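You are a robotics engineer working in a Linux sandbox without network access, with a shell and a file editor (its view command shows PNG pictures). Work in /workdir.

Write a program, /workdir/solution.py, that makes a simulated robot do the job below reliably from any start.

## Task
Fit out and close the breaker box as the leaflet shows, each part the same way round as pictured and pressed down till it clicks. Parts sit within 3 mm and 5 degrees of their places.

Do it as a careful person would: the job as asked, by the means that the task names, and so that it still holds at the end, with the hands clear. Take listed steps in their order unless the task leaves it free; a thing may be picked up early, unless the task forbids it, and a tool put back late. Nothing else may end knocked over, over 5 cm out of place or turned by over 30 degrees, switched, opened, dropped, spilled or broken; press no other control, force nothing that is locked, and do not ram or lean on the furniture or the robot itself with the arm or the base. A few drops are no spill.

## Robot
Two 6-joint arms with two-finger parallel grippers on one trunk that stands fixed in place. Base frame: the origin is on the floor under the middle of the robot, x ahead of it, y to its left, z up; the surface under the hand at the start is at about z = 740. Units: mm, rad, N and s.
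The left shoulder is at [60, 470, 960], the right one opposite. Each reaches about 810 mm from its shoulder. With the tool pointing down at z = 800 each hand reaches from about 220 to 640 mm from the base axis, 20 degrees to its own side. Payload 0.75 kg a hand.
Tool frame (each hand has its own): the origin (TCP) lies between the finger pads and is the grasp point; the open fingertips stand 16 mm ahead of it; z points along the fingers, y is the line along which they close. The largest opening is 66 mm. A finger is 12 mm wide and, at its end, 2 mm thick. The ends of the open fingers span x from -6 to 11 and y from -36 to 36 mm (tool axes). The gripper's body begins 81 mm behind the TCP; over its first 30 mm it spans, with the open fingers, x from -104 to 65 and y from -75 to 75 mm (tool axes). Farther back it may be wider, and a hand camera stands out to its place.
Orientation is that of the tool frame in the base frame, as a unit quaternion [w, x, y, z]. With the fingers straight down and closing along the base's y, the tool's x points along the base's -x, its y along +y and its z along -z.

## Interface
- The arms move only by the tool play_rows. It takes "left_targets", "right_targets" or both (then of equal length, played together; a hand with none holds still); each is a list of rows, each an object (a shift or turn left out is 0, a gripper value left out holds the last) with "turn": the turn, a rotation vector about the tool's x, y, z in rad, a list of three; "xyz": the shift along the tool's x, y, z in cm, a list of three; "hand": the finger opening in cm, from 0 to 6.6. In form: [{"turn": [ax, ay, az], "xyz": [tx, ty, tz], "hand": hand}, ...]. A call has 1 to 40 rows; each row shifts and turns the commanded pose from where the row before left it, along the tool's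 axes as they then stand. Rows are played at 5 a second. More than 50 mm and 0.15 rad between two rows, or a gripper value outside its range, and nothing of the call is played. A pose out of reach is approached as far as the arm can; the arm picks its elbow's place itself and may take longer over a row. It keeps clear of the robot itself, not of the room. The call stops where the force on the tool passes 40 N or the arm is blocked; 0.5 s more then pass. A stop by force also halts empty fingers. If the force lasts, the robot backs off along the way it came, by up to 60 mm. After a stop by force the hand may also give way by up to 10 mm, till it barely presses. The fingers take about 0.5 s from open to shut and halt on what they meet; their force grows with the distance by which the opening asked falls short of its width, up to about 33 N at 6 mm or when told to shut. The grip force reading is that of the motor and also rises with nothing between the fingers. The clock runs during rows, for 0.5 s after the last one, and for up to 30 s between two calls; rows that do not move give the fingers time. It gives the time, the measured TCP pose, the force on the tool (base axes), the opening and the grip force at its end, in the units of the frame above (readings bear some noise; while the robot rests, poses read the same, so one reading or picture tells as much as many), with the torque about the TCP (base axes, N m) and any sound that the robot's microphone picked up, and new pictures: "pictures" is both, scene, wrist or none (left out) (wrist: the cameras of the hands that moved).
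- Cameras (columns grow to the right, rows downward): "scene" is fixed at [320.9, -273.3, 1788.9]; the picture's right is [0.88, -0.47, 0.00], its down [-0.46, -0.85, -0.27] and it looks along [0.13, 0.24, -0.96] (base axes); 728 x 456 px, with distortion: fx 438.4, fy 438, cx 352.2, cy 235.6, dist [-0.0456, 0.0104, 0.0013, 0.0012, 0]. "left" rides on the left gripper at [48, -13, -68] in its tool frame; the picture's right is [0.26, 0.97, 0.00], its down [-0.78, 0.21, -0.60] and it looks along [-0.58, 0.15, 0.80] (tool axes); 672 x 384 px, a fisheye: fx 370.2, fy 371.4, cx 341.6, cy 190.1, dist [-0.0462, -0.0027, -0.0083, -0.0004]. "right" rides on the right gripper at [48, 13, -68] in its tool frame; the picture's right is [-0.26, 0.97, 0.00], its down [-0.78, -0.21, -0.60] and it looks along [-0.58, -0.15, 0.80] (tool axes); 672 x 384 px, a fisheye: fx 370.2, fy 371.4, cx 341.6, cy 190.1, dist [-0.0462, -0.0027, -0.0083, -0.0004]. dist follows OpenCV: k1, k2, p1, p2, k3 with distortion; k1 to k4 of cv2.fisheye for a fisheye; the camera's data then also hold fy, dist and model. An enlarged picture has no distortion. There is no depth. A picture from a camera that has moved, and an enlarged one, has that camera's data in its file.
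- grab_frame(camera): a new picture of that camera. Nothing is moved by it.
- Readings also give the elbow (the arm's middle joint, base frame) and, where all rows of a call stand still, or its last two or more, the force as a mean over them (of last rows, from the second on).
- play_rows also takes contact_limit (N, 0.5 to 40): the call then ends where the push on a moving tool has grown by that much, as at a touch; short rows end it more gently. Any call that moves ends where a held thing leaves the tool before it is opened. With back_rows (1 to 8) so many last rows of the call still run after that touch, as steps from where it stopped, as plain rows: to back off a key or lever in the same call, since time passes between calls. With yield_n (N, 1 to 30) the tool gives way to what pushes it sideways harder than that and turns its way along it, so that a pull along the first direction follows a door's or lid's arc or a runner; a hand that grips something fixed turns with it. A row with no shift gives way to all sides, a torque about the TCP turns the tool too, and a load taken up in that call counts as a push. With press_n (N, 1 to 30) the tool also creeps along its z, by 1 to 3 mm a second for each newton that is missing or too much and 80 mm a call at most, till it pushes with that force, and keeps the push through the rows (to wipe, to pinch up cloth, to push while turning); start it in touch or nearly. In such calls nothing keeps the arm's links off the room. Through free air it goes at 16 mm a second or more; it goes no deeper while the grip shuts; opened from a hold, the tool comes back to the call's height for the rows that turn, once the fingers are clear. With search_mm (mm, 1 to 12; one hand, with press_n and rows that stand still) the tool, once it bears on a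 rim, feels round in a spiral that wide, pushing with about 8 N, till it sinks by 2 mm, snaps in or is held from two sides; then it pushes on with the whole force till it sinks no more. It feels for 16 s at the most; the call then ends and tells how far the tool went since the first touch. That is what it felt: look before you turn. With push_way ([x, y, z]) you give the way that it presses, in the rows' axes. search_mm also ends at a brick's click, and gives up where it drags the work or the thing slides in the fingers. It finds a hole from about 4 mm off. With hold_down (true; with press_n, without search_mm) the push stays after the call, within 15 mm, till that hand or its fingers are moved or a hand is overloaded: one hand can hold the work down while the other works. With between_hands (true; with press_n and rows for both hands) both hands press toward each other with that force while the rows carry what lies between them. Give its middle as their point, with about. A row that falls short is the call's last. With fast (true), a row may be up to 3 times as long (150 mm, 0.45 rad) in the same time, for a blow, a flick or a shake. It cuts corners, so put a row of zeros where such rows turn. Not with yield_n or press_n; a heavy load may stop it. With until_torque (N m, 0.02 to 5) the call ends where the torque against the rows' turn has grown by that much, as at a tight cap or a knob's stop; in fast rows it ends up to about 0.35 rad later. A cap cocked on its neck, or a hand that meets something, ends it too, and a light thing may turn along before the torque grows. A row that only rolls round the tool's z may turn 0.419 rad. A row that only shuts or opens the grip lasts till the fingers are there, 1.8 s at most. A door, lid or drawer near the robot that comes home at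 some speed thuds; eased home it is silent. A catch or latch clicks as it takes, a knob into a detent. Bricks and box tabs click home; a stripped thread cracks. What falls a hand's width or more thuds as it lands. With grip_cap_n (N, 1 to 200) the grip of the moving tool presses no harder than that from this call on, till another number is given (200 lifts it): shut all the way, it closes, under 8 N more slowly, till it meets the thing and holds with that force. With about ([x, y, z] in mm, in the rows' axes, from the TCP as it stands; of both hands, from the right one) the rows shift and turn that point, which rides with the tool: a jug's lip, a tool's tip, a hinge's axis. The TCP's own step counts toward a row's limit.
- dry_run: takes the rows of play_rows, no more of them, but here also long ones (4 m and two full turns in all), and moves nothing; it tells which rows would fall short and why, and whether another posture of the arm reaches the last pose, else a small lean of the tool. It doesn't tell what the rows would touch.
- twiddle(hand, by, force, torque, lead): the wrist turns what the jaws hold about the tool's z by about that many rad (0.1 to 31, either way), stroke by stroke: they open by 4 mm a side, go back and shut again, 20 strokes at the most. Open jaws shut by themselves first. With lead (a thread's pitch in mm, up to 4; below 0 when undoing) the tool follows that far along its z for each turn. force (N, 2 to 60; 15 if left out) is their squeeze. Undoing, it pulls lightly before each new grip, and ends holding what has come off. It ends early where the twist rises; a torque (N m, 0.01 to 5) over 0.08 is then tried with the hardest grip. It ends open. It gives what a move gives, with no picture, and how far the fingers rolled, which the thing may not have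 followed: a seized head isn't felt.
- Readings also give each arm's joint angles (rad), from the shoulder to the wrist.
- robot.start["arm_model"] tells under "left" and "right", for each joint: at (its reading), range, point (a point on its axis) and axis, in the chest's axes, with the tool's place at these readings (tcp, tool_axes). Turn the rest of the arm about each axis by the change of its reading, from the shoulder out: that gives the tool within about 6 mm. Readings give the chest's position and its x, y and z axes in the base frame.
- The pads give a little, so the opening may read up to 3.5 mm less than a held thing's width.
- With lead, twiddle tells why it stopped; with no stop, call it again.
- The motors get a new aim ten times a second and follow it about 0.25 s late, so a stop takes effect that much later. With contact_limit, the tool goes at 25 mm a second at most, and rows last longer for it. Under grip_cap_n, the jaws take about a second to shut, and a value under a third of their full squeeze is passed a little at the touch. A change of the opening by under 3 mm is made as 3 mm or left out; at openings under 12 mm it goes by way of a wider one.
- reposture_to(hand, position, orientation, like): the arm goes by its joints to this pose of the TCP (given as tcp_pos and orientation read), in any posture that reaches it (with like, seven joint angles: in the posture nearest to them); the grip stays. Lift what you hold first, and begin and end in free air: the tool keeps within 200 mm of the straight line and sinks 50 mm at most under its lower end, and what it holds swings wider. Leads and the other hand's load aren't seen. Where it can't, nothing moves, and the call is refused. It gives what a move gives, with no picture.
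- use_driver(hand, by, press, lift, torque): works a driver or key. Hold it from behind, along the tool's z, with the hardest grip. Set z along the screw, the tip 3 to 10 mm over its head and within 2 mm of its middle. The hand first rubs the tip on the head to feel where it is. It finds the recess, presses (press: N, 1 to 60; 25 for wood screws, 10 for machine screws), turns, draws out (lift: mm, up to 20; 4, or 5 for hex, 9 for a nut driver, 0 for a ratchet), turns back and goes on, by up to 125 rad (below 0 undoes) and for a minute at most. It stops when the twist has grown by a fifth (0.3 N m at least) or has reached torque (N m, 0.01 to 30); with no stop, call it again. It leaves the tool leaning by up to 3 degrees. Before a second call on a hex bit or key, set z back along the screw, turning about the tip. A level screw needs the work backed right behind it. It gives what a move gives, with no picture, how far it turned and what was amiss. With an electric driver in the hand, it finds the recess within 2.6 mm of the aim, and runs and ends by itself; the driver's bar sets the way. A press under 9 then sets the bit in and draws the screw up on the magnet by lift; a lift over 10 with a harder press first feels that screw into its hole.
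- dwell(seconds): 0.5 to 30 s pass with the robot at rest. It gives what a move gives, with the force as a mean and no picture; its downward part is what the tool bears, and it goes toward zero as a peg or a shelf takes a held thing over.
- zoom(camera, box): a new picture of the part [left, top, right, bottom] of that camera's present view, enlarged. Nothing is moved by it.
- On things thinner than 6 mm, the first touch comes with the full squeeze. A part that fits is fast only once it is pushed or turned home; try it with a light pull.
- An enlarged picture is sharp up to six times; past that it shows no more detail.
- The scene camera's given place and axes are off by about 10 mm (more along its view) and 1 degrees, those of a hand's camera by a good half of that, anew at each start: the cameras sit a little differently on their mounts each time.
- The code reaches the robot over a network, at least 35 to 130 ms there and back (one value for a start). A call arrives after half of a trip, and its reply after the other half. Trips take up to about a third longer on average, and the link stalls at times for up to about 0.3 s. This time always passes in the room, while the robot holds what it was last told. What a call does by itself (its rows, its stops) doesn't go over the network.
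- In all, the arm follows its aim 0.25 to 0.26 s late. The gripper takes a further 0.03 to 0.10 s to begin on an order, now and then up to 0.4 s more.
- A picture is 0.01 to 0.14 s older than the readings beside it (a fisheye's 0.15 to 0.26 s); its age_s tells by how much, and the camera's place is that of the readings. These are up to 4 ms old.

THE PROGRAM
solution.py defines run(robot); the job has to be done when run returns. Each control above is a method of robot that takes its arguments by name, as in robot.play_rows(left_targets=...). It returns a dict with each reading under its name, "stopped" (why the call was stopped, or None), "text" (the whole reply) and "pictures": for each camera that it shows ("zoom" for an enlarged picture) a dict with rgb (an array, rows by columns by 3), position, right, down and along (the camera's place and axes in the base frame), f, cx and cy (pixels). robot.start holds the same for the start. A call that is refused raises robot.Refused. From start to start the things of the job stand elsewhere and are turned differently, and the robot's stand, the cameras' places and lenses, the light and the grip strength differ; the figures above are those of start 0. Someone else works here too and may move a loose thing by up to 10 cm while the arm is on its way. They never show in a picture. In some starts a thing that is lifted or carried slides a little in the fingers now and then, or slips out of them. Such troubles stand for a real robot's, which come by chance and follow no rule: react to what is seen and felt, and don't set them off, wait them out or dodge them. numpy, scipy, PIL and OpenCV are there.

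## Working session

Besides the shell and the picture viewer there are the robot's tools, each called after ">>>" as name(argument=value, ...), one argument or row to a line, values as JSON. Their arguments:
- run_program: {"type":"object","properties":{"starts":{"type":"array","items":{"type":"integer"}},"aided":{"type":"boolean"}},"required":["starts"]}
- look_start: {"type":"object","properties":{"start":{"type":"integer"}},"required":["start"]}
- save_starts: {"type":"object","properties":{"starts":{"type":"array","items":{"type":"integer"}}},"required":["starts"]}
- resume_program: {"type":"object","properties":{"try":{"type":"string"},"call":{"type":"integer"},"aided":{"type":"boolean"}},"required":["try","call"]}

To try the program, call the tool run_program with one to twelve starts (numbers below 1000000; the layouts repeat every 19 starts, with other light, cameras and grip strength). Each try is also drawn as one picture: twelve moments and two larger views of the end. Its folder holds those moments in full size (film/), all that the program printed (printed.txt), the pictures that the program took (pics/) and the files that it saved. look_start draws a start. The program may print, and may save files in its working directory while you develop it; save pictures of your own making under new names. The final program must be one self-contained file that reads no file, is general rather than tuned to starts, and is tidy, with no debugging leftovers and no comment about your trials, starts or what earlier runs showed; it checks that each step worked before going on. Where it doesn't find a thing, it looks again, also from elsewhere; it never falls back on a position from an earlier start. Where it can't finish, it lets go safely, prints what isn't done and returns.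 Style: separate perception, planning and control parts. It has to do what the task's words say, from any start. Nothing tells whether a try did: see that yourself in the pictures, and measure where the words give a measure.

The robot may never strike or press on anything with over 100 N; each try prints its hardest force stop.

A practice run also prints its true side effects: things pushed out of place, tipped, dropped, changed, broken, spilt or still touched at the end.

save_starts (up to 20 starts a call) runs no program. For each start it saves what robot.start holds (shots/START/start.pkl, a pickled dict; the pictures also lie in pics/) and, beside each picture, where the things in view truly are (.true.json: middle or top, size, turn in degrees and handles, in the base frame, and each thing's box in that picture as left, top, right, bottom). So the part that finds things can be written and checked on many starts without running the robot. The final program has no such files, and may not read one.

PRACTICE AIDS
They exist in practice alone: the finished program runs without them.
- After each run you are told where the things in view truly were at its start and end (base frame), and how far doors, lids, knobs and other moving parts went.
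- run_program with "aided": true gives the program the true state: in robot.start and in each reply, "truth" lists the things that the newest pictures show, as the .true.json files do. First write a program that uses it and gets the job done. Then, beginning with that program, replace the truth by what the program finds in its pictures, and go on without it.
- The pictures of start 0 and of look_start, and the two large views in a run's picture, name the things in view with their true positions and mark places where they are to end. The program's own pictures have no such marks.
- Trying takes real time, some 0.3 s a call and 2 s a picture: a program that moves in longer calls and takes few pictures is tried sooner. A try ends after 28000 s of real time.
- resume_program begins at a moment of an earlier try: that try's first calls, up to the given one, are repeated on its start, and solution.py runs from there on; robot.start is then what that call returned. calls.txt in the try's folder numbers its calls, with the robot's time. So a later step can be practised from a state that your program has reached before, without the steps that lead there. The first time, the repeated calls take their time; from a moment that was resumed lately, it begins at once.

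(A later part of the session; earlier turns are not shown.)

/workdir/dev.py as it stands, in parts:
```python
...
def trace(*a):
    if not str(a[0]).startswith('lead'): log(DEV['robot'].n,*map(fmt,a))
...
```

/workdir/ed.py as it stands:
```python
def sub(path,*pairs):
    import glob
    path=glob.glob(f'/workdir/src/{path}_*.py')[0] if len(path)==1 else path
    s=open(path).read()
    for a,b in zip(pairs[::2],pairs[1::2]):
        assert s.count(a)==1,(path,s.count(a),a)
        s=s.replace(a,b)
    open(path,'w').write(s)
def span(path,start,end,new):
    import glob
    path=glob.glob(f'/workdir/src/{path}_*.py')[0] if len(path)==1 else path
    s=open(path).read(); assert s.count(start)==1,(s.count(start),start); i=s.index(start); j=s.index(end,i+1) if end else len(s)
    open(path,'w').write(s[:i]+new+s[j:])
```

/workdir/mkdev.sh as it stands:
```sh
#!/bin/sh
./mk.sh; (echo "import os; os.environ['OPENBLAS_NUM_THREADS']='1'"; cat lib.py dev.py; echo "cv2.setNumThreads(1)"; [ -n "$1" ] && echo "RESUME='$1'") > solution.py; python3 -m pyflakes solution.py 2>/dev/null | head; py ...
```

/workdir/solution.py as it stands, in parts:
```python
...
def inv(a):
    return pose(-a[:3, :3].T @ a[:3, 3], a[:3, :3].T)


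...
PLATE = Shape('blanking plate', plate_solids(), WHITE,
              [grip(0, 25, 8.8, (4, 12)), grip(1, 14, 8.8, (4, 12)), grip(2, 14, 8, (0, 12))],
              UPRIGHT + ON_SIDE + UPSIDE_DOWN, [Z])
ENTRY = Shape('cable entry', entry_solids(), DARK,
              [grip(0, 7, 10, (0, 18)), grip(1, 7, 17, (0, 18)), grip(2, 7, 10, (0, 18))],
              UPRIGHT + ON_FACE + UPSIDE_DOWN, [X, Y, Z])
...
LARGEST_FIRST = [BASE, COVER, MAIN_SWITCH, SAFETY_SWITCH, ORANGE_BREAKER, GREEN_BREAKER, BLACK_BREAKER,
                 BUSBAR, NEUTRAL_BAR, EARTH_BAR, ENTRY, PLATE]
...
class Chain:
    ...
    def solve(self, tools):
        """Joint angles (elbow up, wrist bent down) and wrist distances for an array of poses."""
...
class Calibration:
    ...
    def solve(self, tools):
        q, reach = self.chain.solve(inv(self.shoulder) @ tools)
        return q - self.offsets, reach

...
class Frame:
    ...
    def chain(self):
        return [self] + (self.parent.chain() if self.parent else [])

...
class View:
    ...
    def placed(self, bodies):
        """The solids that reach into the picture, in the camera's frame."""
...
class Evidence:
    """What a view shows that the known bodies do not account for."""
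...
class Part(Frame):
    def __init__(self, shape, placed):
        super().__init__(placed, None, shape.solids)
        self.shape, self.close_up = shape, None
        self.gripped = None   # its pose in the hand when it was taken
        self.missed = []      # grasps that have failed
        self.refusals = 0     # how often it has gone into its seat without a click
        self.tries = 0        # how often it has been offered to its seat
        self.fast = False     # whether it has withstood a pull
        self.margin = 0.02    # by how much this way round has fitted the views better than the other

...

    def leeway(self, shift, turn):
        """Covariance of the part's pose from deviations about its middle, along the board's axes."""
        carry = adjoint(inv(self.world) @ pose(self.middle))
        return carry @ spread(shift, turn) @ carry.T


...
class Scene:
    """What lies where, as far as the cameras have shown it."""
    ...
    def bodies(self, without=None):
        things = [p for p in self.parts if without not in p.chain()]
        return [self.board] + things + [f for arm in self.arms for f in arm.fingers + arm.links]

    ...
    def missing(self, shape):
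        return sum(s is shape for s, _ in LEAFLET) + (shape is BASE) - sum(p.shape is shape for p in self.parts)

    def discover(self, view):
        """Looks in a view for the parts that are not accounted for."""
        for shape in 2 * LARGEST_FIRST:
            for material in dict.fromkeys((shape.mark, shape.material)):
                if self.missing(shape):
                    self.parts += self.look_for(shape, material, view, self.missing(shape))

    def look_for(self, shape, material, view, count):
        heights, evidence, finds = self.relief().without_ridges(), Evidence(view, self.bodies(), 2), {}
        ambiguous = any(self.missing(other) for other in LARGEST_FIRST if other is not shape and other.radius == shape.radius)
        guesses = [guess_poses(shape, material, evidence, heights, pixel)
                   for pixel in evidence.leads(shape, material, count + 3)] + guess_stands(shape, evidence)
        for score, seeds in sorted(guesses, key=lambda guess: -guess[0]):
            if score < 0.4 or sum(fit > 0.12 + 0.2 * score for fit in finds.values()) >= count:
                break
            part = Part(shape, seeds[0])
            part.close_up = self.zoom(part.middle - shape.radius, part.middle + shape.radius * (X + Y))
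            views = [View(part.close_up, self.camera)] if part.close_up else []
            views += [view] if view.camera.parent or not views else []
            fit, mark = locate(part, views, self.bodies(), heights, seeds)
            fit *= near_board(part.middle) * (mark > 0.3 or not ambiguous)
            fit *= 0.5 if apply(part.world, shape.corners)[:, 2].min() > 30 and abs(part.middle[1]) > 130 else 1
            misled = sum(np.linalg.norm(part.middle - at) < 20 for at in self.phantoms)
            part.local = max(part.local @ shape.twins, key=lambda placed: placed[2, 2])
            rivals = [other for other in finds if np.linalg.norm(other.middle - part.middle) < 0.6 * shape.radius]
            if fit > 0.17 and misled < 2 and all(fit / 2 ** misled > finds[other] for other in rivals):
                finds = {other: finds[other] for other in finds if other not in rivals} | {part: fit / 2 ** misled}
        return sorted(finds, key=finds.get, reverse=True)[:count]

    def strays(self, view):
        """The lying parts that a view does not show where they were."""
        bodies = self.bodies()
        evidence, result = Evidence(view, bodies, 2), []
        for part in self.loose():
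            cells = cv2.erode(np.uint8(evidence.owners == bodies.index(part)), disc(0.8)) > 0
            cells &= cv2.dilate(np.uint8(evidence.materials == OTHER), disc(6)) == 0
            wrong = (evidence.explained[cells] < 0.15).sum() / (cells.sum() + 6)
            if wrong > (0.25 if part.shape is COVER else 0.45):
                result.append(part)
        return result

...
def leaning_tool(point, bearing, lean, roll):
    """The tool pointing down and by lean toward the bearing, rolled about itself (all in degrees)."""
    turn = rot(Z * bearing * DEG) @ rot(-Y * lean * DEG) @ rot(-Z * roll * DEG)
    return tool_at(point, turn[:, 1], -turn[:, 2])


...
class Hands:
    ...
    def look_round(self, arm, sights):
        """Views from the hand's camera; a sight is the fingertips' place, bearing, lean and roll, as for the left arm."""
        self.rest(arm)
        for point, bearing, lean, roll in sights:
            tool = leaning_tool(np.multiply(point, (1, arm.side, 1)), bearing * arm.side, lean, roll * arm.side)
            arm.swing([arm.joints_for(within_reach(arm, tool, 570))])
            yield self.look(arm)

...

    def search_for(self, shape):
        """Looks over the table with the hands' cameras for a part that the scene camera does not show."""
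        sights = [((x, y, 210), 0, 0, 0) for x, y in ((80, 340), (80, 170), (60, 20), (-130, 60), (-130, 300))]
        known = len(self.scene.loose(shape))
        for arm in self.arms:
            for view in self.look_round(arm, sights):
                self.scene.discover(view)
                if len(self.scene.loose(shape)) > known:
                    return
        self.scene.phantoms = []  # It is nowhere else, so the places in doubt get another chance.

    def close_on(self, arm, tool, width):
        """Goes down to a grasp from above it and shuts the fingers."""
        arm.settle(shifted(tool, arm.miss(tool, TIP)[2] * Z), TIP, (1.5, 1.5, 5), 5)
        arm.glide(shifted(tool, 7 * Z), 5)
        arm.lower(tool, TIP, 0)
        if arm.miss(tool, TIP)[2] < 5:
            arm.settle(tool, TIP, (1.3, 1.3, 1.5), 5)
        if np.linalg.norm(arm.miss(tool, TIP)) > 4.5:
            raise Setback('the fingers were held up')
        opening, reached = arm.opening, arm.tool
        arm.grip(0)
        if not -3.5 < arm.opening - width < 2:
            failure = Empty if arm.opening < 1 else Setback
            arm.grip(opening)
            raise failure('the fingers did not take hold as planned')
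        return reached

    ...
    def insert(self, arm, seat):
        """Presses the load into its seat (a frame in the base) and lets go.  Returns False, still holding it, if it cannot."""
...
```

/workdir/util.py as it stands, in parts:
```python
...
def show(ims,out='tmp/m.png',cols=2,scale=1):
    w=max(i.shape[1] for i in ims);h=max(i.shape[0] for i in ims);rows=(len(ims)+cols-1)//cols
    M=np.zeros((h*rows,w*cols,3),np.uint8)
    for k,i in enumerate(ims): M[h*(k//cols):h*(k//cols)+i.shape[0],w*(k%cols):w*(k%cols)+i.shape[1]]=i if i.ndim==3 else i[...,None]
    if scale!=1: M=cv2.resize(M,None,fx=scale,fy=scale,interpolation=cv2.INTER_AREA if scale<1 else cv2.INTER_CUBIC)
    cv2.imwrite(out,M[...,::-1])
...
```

View /workdir/tmp/m.png

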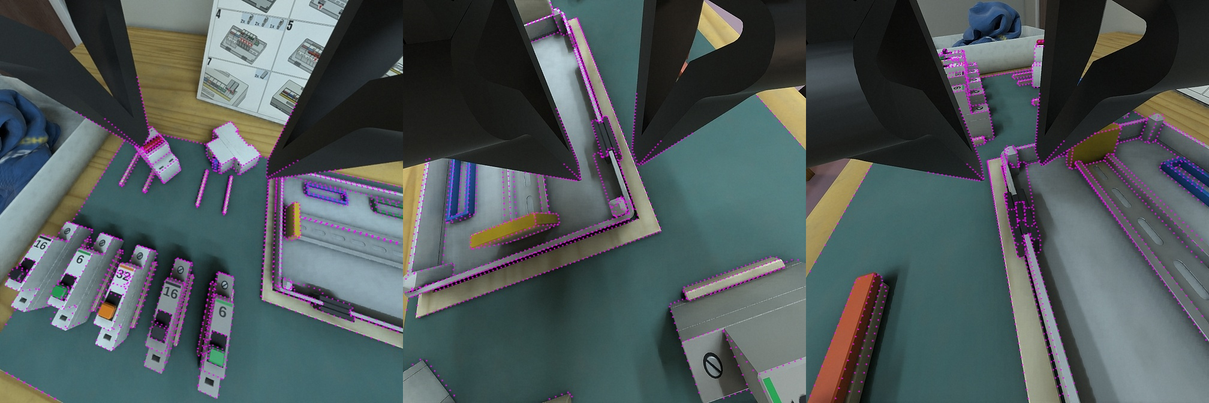

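```bash
cd /workdir && cp bak/src033/*.py src/ && cat > tmp/e1.py <<'E'
import sys; sys.path.insert(0,'/workdir')
from ed import *
span('i','    def search_for(','    def close_on(','''    def search_for(self, shape):
        """Looks over the table with the hands' cameras for a part that the scene camera does not show."""
        sights = [((x, y, 210), 0, 0, 0) for x, y in ((80, 340), (80, 170), (60, 20), (-130, 60), (-130, 300))]
        self.scene.discover_best(view for arm in self.arms for view in self.look_round(arm, sights))
        if self.scene.missing(shape):  # It is nowhere else, so the places in doubt get another chance.
            self.scene.phantoms = []

''')
sub('f','''    def look_for(self''','''    def discover_best(self, views):
        """The same in several views.  A shadow may pass for a part, so only the best finds count."""
        known, finds = len(self.parts), []
        for view in views:
            self.discover(view)
            trace('  search', view, *[(p, p.fit) for p in self.parts[known:]])
            finds += self.parts[known:]
            del self.parts[known:]
        for part in sorted(finds, key=lambda p: -p.fit):
            if self.missing(part.shape) and not part.rivals(self.parts[known:]):
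                self.parts.append(part)

    def look_for(self''',
'Evidence(view, self.bodies(), 2), {}','Evidence(view, self.bodies(), 2), []',
'sum(fit > 0.12 + 0.2 * score for fit in finds.values())','sum(p.fit > 0.12 + 0.2 * score for p in finds)')
span('f','            part.local = max(part.local @ shape.twins','    def strays(','''            part.local, part.fit = max(part.local @ shape.twins, key=lambda placed: placed[2, 2]), fit / 2 ** misled
            if fit > 0.17 and misled < 2 and all(part.fit > p.fit for p in part.rivals(finds)):
                finds = [p for p in finds if p not in part.rivals(finds)] + [part]
        return sorted(finds, key=lambda p: -p.fit)[:count]

''')
sub('e','''        self.gripped = None ''','''        self.fit = 0          # how well it fitted the views in which it was found
        self.gripped = None ''','''    def leeway(self''','''    def rivals(self, finds):
        """Those of some other finds that claim the same place."""
        return [p for p in finds if np.linalg.norm(p.middle - self.middle) < 0.6 * min(p.shape.radius, self.shape.radius)]

    def leeway(self''')
E
python3 - < tmp/e1.py; rm -r bak/src044; cp -r src bak/src045; ./mkdev.sh && cat >> solution.py <<'E'
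if os.getcwd().endswith('start159'):
    real_rest=plan_rest
    def plan_rest(arm,eye): return real_rest(arm,eye) if arm.side>0 else arm.chain.solve(inv(arm.shoulder) @ leaning_tool([100, 220 * arm.side, 1000], -80 * arm.side, 0, 0))[0]
if os.getcwd().endswith(('start181','start182')):
    real_look=Scene.look_for; HID=(ENTRY,PLATE) if os.getcwd().endswith('1') else [s for s in LARGEST_FIRST if s.name in ('black breaker','earth bar','busbar')]
    def look_for(s,shape,material,view,count): return real_look(s,shape,material,view,count) if view.camera.parent or shape not in HID else []
    Scene.look_for=look_for
E
grep -n "\.fit\b" t4.py fake.py | head; timeout 500 python3 t4.py 0 7 2>&1 | tail -5
```

```text
t4.py:19:        if np.linalg.norm(e)>2.8 or dt>5: BAD.append(crop(sc,p,k)); out.append(f"{key} {e.round(0)} t{tilt:.0f}/{t0['tilt']:.0f} f{p.fit:.2f}")
t4.py:20:    print(k,'ag %.2f'%ag,'zooms',r.n,'%.0fs'%(time.process_time()-t),'minfit %.2f'%min(p.fit for p in sc.loose()),'MISSING' if any(sc.missing(s) for s in LARGEST_FIRST) else '',[s.name for s in LARGEST_FIRST if sc.missing(s)],*out)
0 ag 0.45 zooms 34 18s minfit 0.33  []
7 ag 0.34 zooms 35 22s minfit 0.30  [] main [ 2. -2. -3.] t0/0 f0.44
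```

>>> run_program(
  starts=[159,181,182,1044,1139,1106,1027,183],
  aided=true,
)

```text
start 159: the program ran to its end; ended at 1326 s after 1184 calls; force stops 0; side effects: none; picture: runs/045_start159/film.png
truly, at the start (base frame, mm): neutral bar middle [380.0, -285.0, 763.0], turned -90.0 degrees; earth bar middle [380.0, -380.0, 763.0], turned -90.0 degrees; cable entry middle [318.0, -265.0, 757.0], turned -90.0 degrees; cable entry middle [318.0, -330.0, 757.0], turned -90.0 degrees; red-lever main switch middle [542.0, 244.0, 786.0], turned -32.0 degrees; blue-lever safety switch middle [583.0, 130.0, 766.0], turned 35.0 degrees; orange-lever breaker middle [375.0, 200.0, 783.0], turned -90.0 degrees; black-lever breaker middle [375.0, 300.0, 783.0], turned -90.0 degrees; black-lever breaker middle [375.0, 150.0, 783.0], turned -90.0 degrees; green-lever breaker middle [375.0, 250.0, 783.0], turned -90.0 degrees; green-lever breaker middle [375.0, 100.0, 783.0], turned -90.0 degrees; comb busbar middle [329.0, -80.0, 763.0], turned -90.0 degrees; front cover middle [510.0, -360.0, 778.0], turned -90.0 degrees; blanking plate middle [318.0, -405.0, 754.0], turned -90.0 degrees; blanking plate middle [342.0, -496.0, 752.0], turned -61.0 degrees; breaker box board middle [440.0, -80.0, 748.0], turned -90.0 degrees
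truly, at the end (base frame, mm): neutral bar middle [553.0, -32.0, 766.0], turned -90.0 degrees; earth bar middle [553.0, -128.0, 766.0], turned 90.0 degrees; cable entry middle [419.0, -20.0, 763.0], turned 90.0 degrees; cable entry middle [419.0, -140.0, 763.0], turned -90.0 degrees; red-lever main switch middle [495.0, 1.0, 790.0], turned -90.0 degrees; blue-lever safety switch middle [495.0, -35.0, 790.0], turned -90.0 degrees; orange-lever breaker middle [495.0, -62.0, 790.0], turned -90.0 degrees; black-lever breaker middle [495.0, -98.0, 790.0], turned -90.0 degrees; black-lever breaker middle [495.0, -80.0, 790.0], turned -90.0 degrees; green-lever breaker middle [495.0, -134.0, 790.0], turned -90.0 degrees; green-lever breaker middle [495.0, -116.0, 790.0], turned -90.0 degrees; comb busbar middle [460.0, -89.0, 799.0], turned -90.0 degrees; front cover middle [495.0, -80.0, 802.0], turned -90.0 degrees; blanking plate middle [495.0, -152.0, 820.0], turned 90.0 degrees; blanking plate middle [495.0, -170.0, 820.0], turned 90.0 degrees; blue work t-shirt middle [473.0, 513.0, 788.0], its own corners (two of the hem, then the upper outer ends) [[464.0, 607.0, 747.0], [492.0, 503.0, 746.0], [343.0, 593.0, 756.0], [532.0, 582.0, 745.0]], the middle of its top edge [440.0, 402.0, 748.0], 12% lying open
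Setback: the blanking plate does not go home
The breaker box is fitted out and closed.

start 181: the program ran to its end; ended at 1423 s after 995 calls; force stops 1, the hardest at 40 N; side effects: none; picture: runs/045_start181/film.png
truly, at the start (base frame, mm): neutral bar middle [430.0, -185.0, 763.0], turned -90.0 degrees; earth bar middle [430.0, -280.0, 763.0], turned -90.0 degrees; cable entry middle [368.0, -165.0, 757.0], turned -90.0 degrees; cable entry middle [368.0, -230.0, 757.0], turned -90.0 degrees; red-lever main switch middle [627.0, 381.0, 766.0], turned 55.0 degrees; blue-lever safety switch middle [571.0, 207.0, 786.0], turned 21.0 degrees; orange-lever breaker middle [425.0, 300.0, 783.0], turned -90.0 degrees; black-lever breaker middle [425.0, 400.0, 783.0], turned -90.0 degrees; black-lever breaker middle [425.0, 250.0, 783.0], turned -90.0 degrees; green-lever breaker middle [425.0, 350.0, 783.0], turned -90.0 degrees; green-lever breaker middle [425.0, 200.0, 783.0], turned -90.0 degrees; comb busbar middle [379.0, 20.0, 763.0], turned -90.0 degrees; front cover middle [560.0, -260.0, 778.0], turned -90.0 degrees; blanking plate middle [368.0, -305.0, 754.0], turned -90.0 degrees; blanking plate middle [348.0, -384.0, 754.0], turned -105.0 degrees; breaker box board middle [490.0, 20.0, 748.0], turned -90.0 degrees
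truly, at the end (base frame, mm): neutral bar middle [604.0, 67.0, 766.0], turned -90.0 degrees; earth bar middle [604.0, -29.0, 766.0], turned -90.0 degrees; cable entry middle [470.0, -41.0, 763.0], turned 90.0 degrees; cable entry middle [470.0, 79.0, 763.0], turned -90.0 degrees; red-lever main switch middle [546.0, 100.0, 790.0], turned -90.0 degrees; blue-lever safety switch middle [546.0, 64.0, 790.0], turned -89.0 degrees; orange-lever breaker middle [546.0, 37.0, 790.0], turned -90.0 degrees; black-lever breaker middle [546.0, 1.0, 790.0], turned -90.0 degrees; black-lever breaker middle [546.0, 19.0, 790.0], turned -90.0 degrees; green-lever breaker middle [546.0, -17.0, 790.0], turned -90.0 degrees; green-lever breaker middle [546.0, -35.0, 790.0], turned -90.0 degrees; comb busbar middle [511.0, 10.0, 799.0], turned -90.0 degrees; front cover middle [546.0, 19.0, 802.0], turned -90.0 degrees; blanking plate middle [546.0, -71.0, 820.0], turned 90.0 degrees; blanking plate middle [546.0, -53.0, 820.0], turned 89.0 degrees; brown carton left bottom flap middle [383.0, -875.0, 748.0], turned to 0.0 degrees (shut 90.0, open 0.0)
truly, parts that move: brown carton left bottom flap turns from 90 (shut) to 0 (open) degrees: 0 at the start, 0 to 0 on the way, 0 at the end
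The breaker box is fitted out and closed.

start 182: the program ran to its end; ended at 1941 s after 1233 calls; force stops 1, the hardest at 40 N; side effects: none; picture: runs/045_start182/film.png
truly, at the start (base frame, mm): neutral bar middle [480.0, -185.0, 763.0], turned -90.0 degrees; earth bar middle [472.0, -238.0, 754.0], turned -177.0 degrees; cable entry middle [401.0, -36.0, 755.0], turned -86.0 degrees; cable entry middle [409.0, -153.0, 755.0], turned 166.0 degrees; red-lever main switch middle [615.0, 365.0, 783.0], turned -90.0 degrees; blue-lever safety switch middle [701.0, 363.0, 766.0], turned -6.0 degrees; orange-lever breaker middle [475.0, 300.0, 783.0], turned -90.0 degrees; black-lever breaker middle [475.0, 400.0, 783.0], turned -90.0 degrees; black-lever breaker middle [475.0, 250.0, 783.0], turned -90.0 degrees; green-lever breaker middle [475.0, 350.0, 783.0], turned -90.0 degrees; green-lever breaker middle [475.0, 200.0, 783.0], turned -90.0 degrees; comb busbar middle [428.0, 20.0, 763.0], turned -90.0 degrees; front cover middle [610.0, -260.0, 778.0], turned -90.0 degrees; blanking plate middle [418.0, -305.0, 754.0], turned -90.0 degrees; blanking plate middle [440.0, -372.0, 754.0], turned -9.0 degrees; breaker box board middle [540.0, 20.0, 748.0], turned -90.0 degrees
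truly, at the end (base frame, mm): neutral bar middle [654.0, 67.0, 766.0], turned -90.0 degrees; earth bar middle [654.0, -29.0, 766.0], turned 89.0 degrees; cable entry middle [520.0, -41.0, 763.0], turned 90.0 degrees; cable entry middle [520.0, 79.0, 763.0], turned 90.0 degrees; red-lever main switch middle [596.0, 100.0, 789.0], turned -89.0 degrees; blue-lever safety switch middle [596.0, 64.0, 789.0], turned -90.0 degrees; orange-lever breaker middle [596.0, 37.0, 789.0], turned -90.0 degrees; black-lever breaker middle [596.0, 1.0, 790.0], turned -91.0 degrees; black-lever breaker middle [596.0, 19.0, 790.0], turned -91.0 degrees; green-lever breaker middle [596.0, -35.0, 790.0], turned -90.0 degrees; green-lever breaker middle [596.0, -17.0, 789.0], turned -91.0 degrees; comb busbar middle [561.0, 10.0, 799.0], turned -90.0 degrees; front cover middle [596.0, 19.0, 802.0], turned -90.0 degrees; blanking plate middle [596.0, -71.0, 820.0], turned 90.0 degrees; blanking plate middle [596.0, -53.0, 820.0], turned -90.0 degrees; brown carton left bottom flap middle [433.0, -875.0, 748.0], turned to 0.0 degrees (shut 90.0, open 0.0)
truly, parts that move: brown carton left bottom flap turns from 90 (shut) to 0 (open) degrees: 0 at the start, 0 to 0 on the way, 0 at the end
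Setback: the fingers were held up
The breaker box is fitted out and closed.

start 1044: the program ran to its end; ended at 1716 s after 1132 calls; force stops 1, the hardest at 40 N; side effects: none; picture: runs/045_start1044/film.png
truly, at the start (base frame, mm): neutral bar middle [430.0, -185.0, 763.0], turned -90.0 degrees; earth bar middle [430.0, -280.0, 763.0], turned -90.0 degrees; cable entry middle [379.0, -141.0, 755.0], turned 128.0 degrees; cable entry middle [316.0, -141.0, 752.0], turned -36.0 degrees; red-lever main switch middle [588.0, 307.0, 766.0], turned -94.0 degrees; blue-lever safety switch middle [565.0, 235.0, 783.0], turned -90.0 degrees; orange-lever breaker middle [425.0, 300.0, 783.0], turned -90.0 degrees; black-lever breaker middle [425.0, 400.0, 783.0], turned -90.0 degrees; black-lever breaker middle [425.0, 250.0, 783.0], turned -90.0 degrees; green-lever breaker middle [425.0, 350.0, 783.0], turned -90.0 degrees; green-lever breaker middle [425.0, 200.0, 783.0], turned -90.0 degrees; comb busbar middle [378.0, 20.0, 763.0], turned -90.0 degrees; front cover middle [560.0, -260.0, 778.0], turned -90.0 degrees; blanking plate middle [368.0, -305.0, 754.0], turned -90.0 degrees; blanking plate middle [396.0, -392.0, 754.0], turned 20.0 degrees; breaker box board middle [490.0, 20.0, 748.0], turned -90.0 degrees
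truly, at the end (base frame, mm): neutral bar middle [604.0, 67.0, 766.0], turned -89.0 degrees; earth bar middle [604.0, -29.0, 766.0], turned -90.0 degrees; cable entry middle [470.0, -41.0, 763.0], turned -90.0 degrees; cable entry middle [470.0, 79.0, 763.0], turned 90.0 degrees; red-lever main switch middle [546.0, 100.0, 790.0], turned -90.0 degrees; blue-lever safety switch middle [546.0, 64.0, 790.0], turned -90.0 degrees; orange-lever breaker middle [546.0, 37.0, 790.0], turned -90.0 degrees; black-lever breaker middle [546.0, 1.0, 790.0], turned -90.0 degrees; black-lever breaker middle [546.0, 19.0, 790.0], turned -90.0 degrees; green-lever breaker middle [546.0, -35.0, 790.0], turned -90.0 degrees; green-lever breaker middle [546.0, -17.0, 790.0], turned -90.0 degrees; comb busbar middle [511.0, 10.0, 799.0], turned -90.0 degrees; front cover middle [546.0, 19.0, 802.0], turned -90.0 degrees; blanking plate middle [546.0, -53.0, 820.0], turned 90.0 degrees; blanking plate middle [546.0, -71.0, 820.0], turned -90.0 degrees; brown carton left bottom flap middle [383.0, -875.0, 748.0], turned to 0.0 degrees (shut 90.0, open 0.0)
truly, parts that move: brown carton left bottom flap turns from 90 (shut) to 0 (open) degrees: 0 at the start, 0 to 0 on the way, 0 at the end
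The breaker box is fitted out and closed.

start 1139: the program ran to its end; ended at 1851 s after 1182 calls; force stops 1, the hardest at 40 N; side effects: none; picture: runs/045_start1139/film.png
truly, at the start (base frame, mm): neutral bar middle [430.0, -185.0, 763.0], turned -90.0 degrees; earth bar middle [430.0, -280.0, 763.0], turned -90.0 degrees; cable entry middle [379.0, -141.0, 755.0], turned 128.0 degrees; cable entry middle [316.0, -141.0, 752.0], turned -36.0 degrees; red-lever main switch middle [588.0, 307.0, 766.0], turned -94.0 degrees; blue-lever safety switch middle [565.0, 235.0, 783.0], turned -90.0 degrees; orange-lever breaker middle [425.0, 300.0, 783.0], turned -90.0 degrees; black-lever breaker middle [425.0, 400.0, 783.0], turned -90.0 degrees; black-lever breaker middle [425.0, 250.0, 783.0], turned -90.0 degrees; green-lever breaker middle [425.0, 350.0, 783.0], turned -90.0 degrees; green-lever breaker middle [425.0, 200.0, 783.0], turned -90.0 degrees; comb busbar middle [378.0, 20.0, 763.0], turned -90.0 degrees; front cover middle [560.0, -260.0, 778.0], turned -90.0 degrees; blanking plate middle [368.0, -305.0, 754.0], turned -90.0 degrees; blanking plate middle [396.0, -392.0, 754.0], turned 20.0 degrees; breaker box board middle [490.0, 20.0, 748.0], turned -90.0 degrees
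truly, at the end (base frame, mm): neutral bar middle [604.0, 67.0, 766.0], turned -90.0 degrees; earth bar middle [604.0, -29.0, 766.0], turned -90.0 degrees; cable entry middle [470.0, -41.0, 763.0], turned -89.0 degrees; cable entry middle [470.0, 79.0, 763.0], turned 90.0 degrees; red-lever main switch middle [546.0, 100.0, 790.0], turned -89.0 degrees; blue-lever safety switch middle [546.0, 64.0, 789.0], turned -89.0 degrees; orange-lever breaker middle [546.0, 37.0, 790.0], turned -90.0 degrees; black-lever breaker middle [546.0, 1.0, 789.0], turned -90.0 degrees; black-lever breaker middle [546.0, 19.0, 789.0], turned -90.0 degrees; green-lever breaker middle [546.0, -17.0, 789.0], turned -90.0 degrees; green-lever breaker middle [546.0, -35.0, 790.0], turned -91.0 degrees; comb busbar middle [511.0, 10.0, 799.0], turned -90.0 degrees; front cover middle [546.0, 19.0, 802.0], turned -90.0 degrees; blanking plate middle [546.0, -53.0, 820.0], turned 90.0 degrees; blanking plate middle [546.0, -71.0, 820.0], turned -90.0 degrees; brown carton left bottom flap middle [383.0, -875.0, 748.0], turned to 0.0 degrees (shut 90.0, open 0.0)
truly, parts that move: brown carton left bottom flap turns from 90 (shut) to 0 (open) degrees: 0 at the start, 0 to 0 on the way, 0 at the end
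The breaker box is fitted out and closed.

start 1106: the program ran to its end; ended at 1201 s after 793 calls; force stops 0; side effects: none; picture: runs/045_start1106/film.png
truly, at the start (base frame, mm): neutral bar middle [380.0, -135.0, 763.0], turned -90.0 degrees; earth bar middle [380.0, -230.0, 763.0], turned -90.0 degrees; cable entry middle [318.0, -115.0, 757.0], turned -90.0 degrees; cable entry middle [318.0, -180.0, 757.0], turned -90.0 degrees; red-lever main switch middle [589.0, 411.0, 766.0], turned -14.0 degrees; blue-lever safety switch middle [580.0, 299.0, 766.0], turned 47.0 degrees; orange-lever breaker middle [375.0, 350.0, 783.0], turned -90.0 degrees; black-lever breaker middle [375.0, 450.0, 783.0], turned -90.0 degrees; black-lever breaker middle [375.0, 300.0, 783.0], turned -90.0 degrees; green-lever breaker middle [375.0, 400.0, 783.0], turned -90.0 degrees; green-lever breaker middle [375.0, 250.0, 783.0], turned -90.0 degrees; comb busbar middle [328.0, 70.0, 763.0], turned -90.0 degrees; front cover middle [567.0, -268.0, 776.0], turned -95.0 degrees; blanking plate middle [318.0, -255.0, 754.0], turned -90.0 degrees; blanking plate middle [289.0, -330.0, 754.0], turned -15.0 degrees; breaker box board middle [440.0, 70.0, 748.0], turned -90.0 degrees
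truly, at the end (base frame, mm): neutral bar middle [554.0, 119.0, 766.0], turned -89.0 degrees; earth bar middle [554.0, 23.0, 766.0], turned 90.0 degrees; cable entry middle [419.0, 131.0, 763.0], turned -90.0 degrees; cable entry middle [419.0, 11.0, 763.0], turned 90.0 degrees; red-lever main switch middle [496.0, 152.0, 790.0], turned -90.0 degrees; blue-lever safety switch middle [496.0, 116.0, 790.0], turned -90.0 degrees; orange-lever breaker middle [496.0, 89.0, 790.0], turned -89.0 degrees; black-lever breaker middle [496.0, 71.0, 790.0], turned -90.0 degrees; black-lever breaker middle [496.0, 53.0, 789.0], turned -90.0 degrees; green-lever breaker middle [496.0, 17.0, 790.0], turned -90.0 degrees; green-lever breaker middle [496.0, 35.0, 790.0], turned -89.0 degrees; comb busbar middle [460.0, 62.0, 799.0], turned -90.0 degrees; front cover middle [496.0, 71.0, 802.0], turned -90.0 degrees; blanking plate middle [496.0, -19.0, 820.0], turned 90.0 degrees; blanking plate middle [496.0, -1.0, 820.0], turned -90.0 degrees; brown carton left bottom flap middle [333.0, -825.0, 748.0], turned to 0.0 degrees (shut 90.0, open 0.0)
truly, parts that move: brown carton left bottom flap turns from 90 (shut) to 0 (open) degrees: 0 at the start, 0 to 0 on the way, 0 at the end
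The breaker box is fitted out and closed.

start 1027: the program ran to its end; ended at 1840 s after 1198 calls; force stops 1, the hardest at 40 N; side effects: none; picture: runs/045_start1027/film.png
truly, at the start (base frame, mm): neutral bar middle [480.0, -185.0, 763.0], turned -90.0 degrees; earth bar middle [480.0, -280.0, 763.0], turned -90.0 degrees; cable entry middle [418.0, -165.0, 757.0], turned -90.0 degrees; cable entry middle [375.0, -41.0, 753.0], turned -163.0 degrees; red-lever main switch middle [615.0, 365.0, 783.0], turned -90.0 degrees; blue-lever safety switch middle [667.0, 286.0, 766.0], turned 29.0 degrees; orange-lever breaker middle [475.0, 300.0, 783.0], turned -90.0 degrees; black-lever breaker middle [475.0, 400.0, 783.0], turned -90.0 degrees; black-lever breaker middle [475.0, 250.0, 783.0], turned -90.0 degrees; green-lever breaker middle [475.0, 350.0, 783.0], turned -90.0 degrees; green-lever breaker middle [475.0, 200.0, 783.0], turned -90.0 degrees; comb busbar middle [428.0, 20.0, 763.0], turned -90.0 degrees; front cover middle [610.0, -260.0, 778.0], turned -90.0 degrees; blanking plate middle [367.0, -291.0, 746.0], turned 173.0 degrees; blanking plate middle [401.0, -365.0, 754.0], turned 41.0 degrees; breaker box board middle [540.0, 20.0, 748.0], turned -90.0 degrees
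truly, at the end (base frame, mm): neutral bar middle [654.0, 67.0, 766.0], turned -90.0 degrees; earth bar middle [654.0, -29.0, 766.0], turned -90.0 degrees; cable entry middle [520.0, 79.0, 763.0], turned -90.0 degrees; cable entry middle [520.0, -41.0, 763.0], turned 90.0 degrees; red-lever main switch middle [596.0, 100.0, 790.0], turned -90.0 degrees; blue-lever safety switch middle [596.0, 64.0, 790.0], turned -90.0 degrees; orange-lever breaker middle [596.0, 37.0, 790.0], turned -90.0 degrees; black-lever breaker middle [596.0, 1.0, 790.0], turned -90.0 degrees; black-lever breaker middle [596.0, 19.0, 790.0], turned -89.0 degrees; green-lever breaker middle [596.0, -35.0, 790.0], turned -90.0 degrees; green-lever breaker middle [596.0, -17.0, 790.0], turned -90.0 degrees; comb busbar middle [561.0, 10.0, 799.0], turned -90.0 degrees; front cover middle [596.0, 19.0, 802.0], turned -90.0 degrees; blanking plate middle [596.0, -71.0, 820.0], turned -90.0 degrees; blanking plate middle [596.0, -53.0, 820.0], turned -90.0 degrees; brown carton left bottom flap middle [433.0, -875.0, 748.0], turned to 0.0 degrees (shut 90.0, open 0.0)
truly, parts that move: brown carton left bottom flap turns from 90 (shut) to 0 (open) degrees: 0 at the start, 0 to 0 on the way, 0 at the end
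Setback: the right arm was stopped: stopped in row 4 (right hand): the held thing left the tool; the commanded pose is now the measured one
Setback: the left arm was stopped: stopped in row 5 (left hand): the held thing left the tool; the commanded pose is now the measured one
The breaker box is fitted out and closed.

start 183: the program ran to its end; ended at 2071 s after 1300 calls; force stops 1, the hardest at 40 N; side effects: none; picture: runs/045_start183/film.png
truly, at the start (base frame, mm): neutral bar middle [480.0, -235.0, 763.0], turned -90.0 degrees; earth bar middle [480.0, -330.0, 763.0], turned -90.0 degrees; cable entry middle [475.0, -77.0, 755.0], turned -164.0 degrees; cable entry middle [366.0, -152.0, 747.0], turned 88.0 degrees; red-lever main switch middle [698.0, 287.0, 766.0], turned 0.0 degrees; blue-lever safety switch middle [701.0, 197.0, 766.0], turned 0.0 degrees; orange-lever breaker middle [475.0, 250.0, 783.0], turned -90.0 degrees; black-lever breaker middle [475.0, 350.0, 783.0], turned -90.0 degrees; black-lever breaker middle [475.0, 200.0, 783.0], turned -90.0 degrees; green-lever breaker middle [475.0, 300.0, 783.0], turned -90.0 degrees; green-lever breaker middle [475.0, 150.0, 783.0], turned -90.0 degrees; comb busbar middle [428.0, -30.0, 763.0], turned -90.0 degrees; front cover middle [610.0, -310.0, 778.0], turned -90.0 degrees; blanking plate middle [418.0, -355.0, 754.0], turned -90.0 degrees; blanking plate middle [395.0, -453.0, 751.0], turned -6.0 degrees; breaker box board middle [540.0, -30.0, 748.0], turned -90.0 degrees
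truly, at the end (base frame, mm): cable entry middle [520.0, 32.0, 763.0], turned 90.0 degrees; cable entry middle [520.0, -88.0, 763.0], turned -90.0 degrees; red-lever main switch middle [596.0, 52.0, 790.0], turned -90.0 degrees; blue-lever safety switch middle [596.0, 17.0, 789.0], turned -90.0 degrees; orange-lever breaker middle [596.0, -11.0, 790.0], turned -91.0 degrees; black-lever breaker middle [596.0, -47.0, 790.0], turned -91.0 degrees; black-lever breaker middle [596.0, -29.0, 790.0], turned -91.0 degrees; green-lever breaker middle [596.0, -65.0, 790.0], turned -91.0 degrees; green-lever breaker middle [596.0, -83.0, 790.0], turned -91.0 degrees; comb busbar middle [561.0, -37.0, 799.0], turned -90.0 degrees; front cover middle [596.0, -29.0, 802.0], turned -90.0 degrees; blanking plate middle [596.0, -101.0, 820.0], turned 89.0 degrees; blanking plate middle [596.0, -119.0, 820.0], turned -91.0 degrees; brown carton left bottom flap middle [433.0, -925.0, 748.0], turned to 0.0 degrees (shut 90.0, open 0.0); brown carton front bottom flap middle [429.0, -960.0, 742.0], turned to 0.0 degrees (shut 90.0, open 0.0)
truly, parts that move: brown carton left bottom flap turns from 90 (shut) to 0 (open) degrees: 0 at the start, 0 to 0 on the way, 0 at the end; brown carton front bottom flap turns from 90 (shut) to 0 (open) degrees: 0 at the start, 0 to 0 on the way, 0 at the end
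Setback: the main switch had to be pushed free
The breaker box is fitted out and closed.
```

```bash
cd /workdir; grep -o "snap\|pop" runs/045_start183/log.txt | sort | uniq -c; grep -E "=====.* bar|heard" runs/045_start183/log.txt | sed -n 3,8p | cut -c1-80; diff -r src bak/src045 && python3 mkfinal.py && cp solution.py bak/final045.py && python3 -m pyflakes solution.py; diff bak/final031.py solution.py; grep -n "trace(\|DEV\|open(\|import os\|pickle" solution.py
```

```text
      1 pop
     16 snap
320 ===== t=502 real=534 cpu=34 mem=256 neutral bar
   !! 455 ['heard: snap'] None
458 ===== t=730 real=770 cpu=43 mem=256 earth bar
   !! 511 ['heard: snap'] None
   !! 605 ['heard: snap'] None
   !! 743 ['heard: snap'] None
used once: ['run', 'BORDER_REPLICATE', 'MORPH_CLOSE', '__len__', 'INTER_LINEAR', '__dict__', 'CC_STAT_AREA'] long lines: 0 lines 2651
1119a1120
>         self.fit = 0          # how well it fitted the views in which it was found
1130a1132,1135
>     def rivals(self, finds):
>         """Those of some other finds that claim the same place."""
>         return [p for p in finds if np.linalg.norm(p.middle - self.middle) < 0.6 * min(p.shape.radius, self.shape.radius)]
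> 
1273a1279,1289
>     def discover_best(self, views):
>         """The same in several views.  A shadow may pass for a part, so only the best finds count."""
>         known, finds = len(self.parts), []
>         for view in views:
>             self.discover(view)
>             finds += self.parts[known:]
>             del self.parts[known:]
>         for part in sorted(finds, key=lambda p: -p.fit):
>             if self.missing(part.shape) and not part.rivals(self.parts[known:]):
>                 self.parts.append(part)
> 
1275c1291
<         heights, evidence, finds = self.relief().without_ridges(), Evidence(view, self.bodies(), 2), {}
---
>         heights, evidence, finds = self.relief().without_ridges(), Evidence(view, self.bodies(), 2), []
1280c1296
<             if score < 0.4 or sum(fit > 0.12 + 0.2 * score for fit in finds.values()) >= count:
---
>             if score < 0.4 or sum(p.fit > 0.12 + 0.2 * score for p in finds) >= count:
1289,1294c1305,1309
<             misled = 0 if view.camera.parent else sum(np.linalg.norm(part.middle - at) < 20 for at in self.phantoms)
<             part.local = max(part.local @ shape.twins, key=lambda placed: placed[2, 2])
<             rivals = [other for other in finds if np.linalg.norm(other.middle - part.middle) < 0.6 * shape.radius]
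<             if fit > 0.17 and misled < 2 and all(fit / 2 ** misled > finds[other] for other in rivals):
<                 finds = {other: finds[other] for other in finds if other not in rivals} | {part: fit / 2 ** misled}
<         return sorted(finds, key=finds.get, reverse=True)[:count]
---
>             misled = sum(np.linalg.norm(part.middle - at) < 20 for at in self.phantoms)
>             part.local, part.fit = max(part.local @ shape.twins, key=lambda placed: placed[2, 2]), fit / 2 ** misled
>             if fit > 0.17 and misled < 2 and all(part.fit > p.fit for p in part.rivals(finds)):
>                 finds = [p for p in finds if p not in part.rivals(finds)] + [part]
>         return sorted(finds, key=lambda p: -p.fit)[:count]
1322c1337
<         """Forgets a part that proved not to be there, and notes the place so as not to be misled again."""
---
>         """Forgets a part that is not there, or no longer, and notes the place so as not to be misled again."""
1872a1888,1899
> def plan_rest(arm, eye):
>     """Joint angles, out to the arm's own side, at which it hides the least of the table from a camera at eye."""
>     rays, options = unit(np.mgrid[290:740:20, -470:471:20, 760:761].reshape(3, -1).T - eye), []
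>     for bearing, distance in ((58, 270), (90, 270), (120, 360), (145, 360)):
>         q = arm.chain.solve(pose(rotation=rot(Z * arm.side * bearing * DEG)) @ leaning_tool([distance, 0, 40], 0, 0, 0))[0]
>         tool, points, _ = arm.chain.frames(q)
>         spine = apply(arm.shoulder, np.concatenate(np.linspace(points[1:4], [*points[2:4], tool[:3, 3]], 10)))
>         hidden = (np.linalg.norm(np.cross(rays[:, None], spine - eye), axis=-1) < 65).any(1)
>         options.append((hidden.mean() + bearing / 4000, q))
>     return min(options, key=lambda option: option[0])[1]
> 
> 
1924,1928c1951,1952
<         if self.side * self.robot.start['pictures']['scene']['position'][1] < 700:
<             tool = leaning_tool([200, 700 * self.side, 1000], 50 * self.side, 0, 0)
<         else:
<             tool = leaning_tool([100, 220 * self.side, 1000], -80 * self.side, 0, 0)
<         self.aim = self.home = self.chain.solve(inv(self.shoulder) @ tool)[0]
---
>         self.home = plan_rest(self, self.robot.start['pictures']['scene']['position'])
>         self.swing([self.home])
2204,2209c2228,2230
<         known = len(self.scene.loose(shape))
<         for arm in self.arms:
<             for view in self.look_round(arm, sights):
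<                 self.scene.discover(view)
<                 if len(self.scene.loose(shape)) > known:
<                     return
---
>         self.scene.discover_best(view for arm in self.arms for view in self.look_round(arm, sights))
>         if self.scene.missing(shape):  # It is nowhere else, so the places in doubt get another chance.
>             self.scene.phantoms = []
2478,2479c2499,2502
<             part.missed = []
<             self.hands.nudge(transfer)
---
>             try:
>                 self.hands.nudge(transfer)
>             finally:
>                 self.scene.dismiss(part)
1403:    if np.trace(doubt[:3, :3]) + 150 ** 2 * np.trace(doubt[3:, 3:]) > 5 ** 2:
python3.13: No module named pyflakes
```

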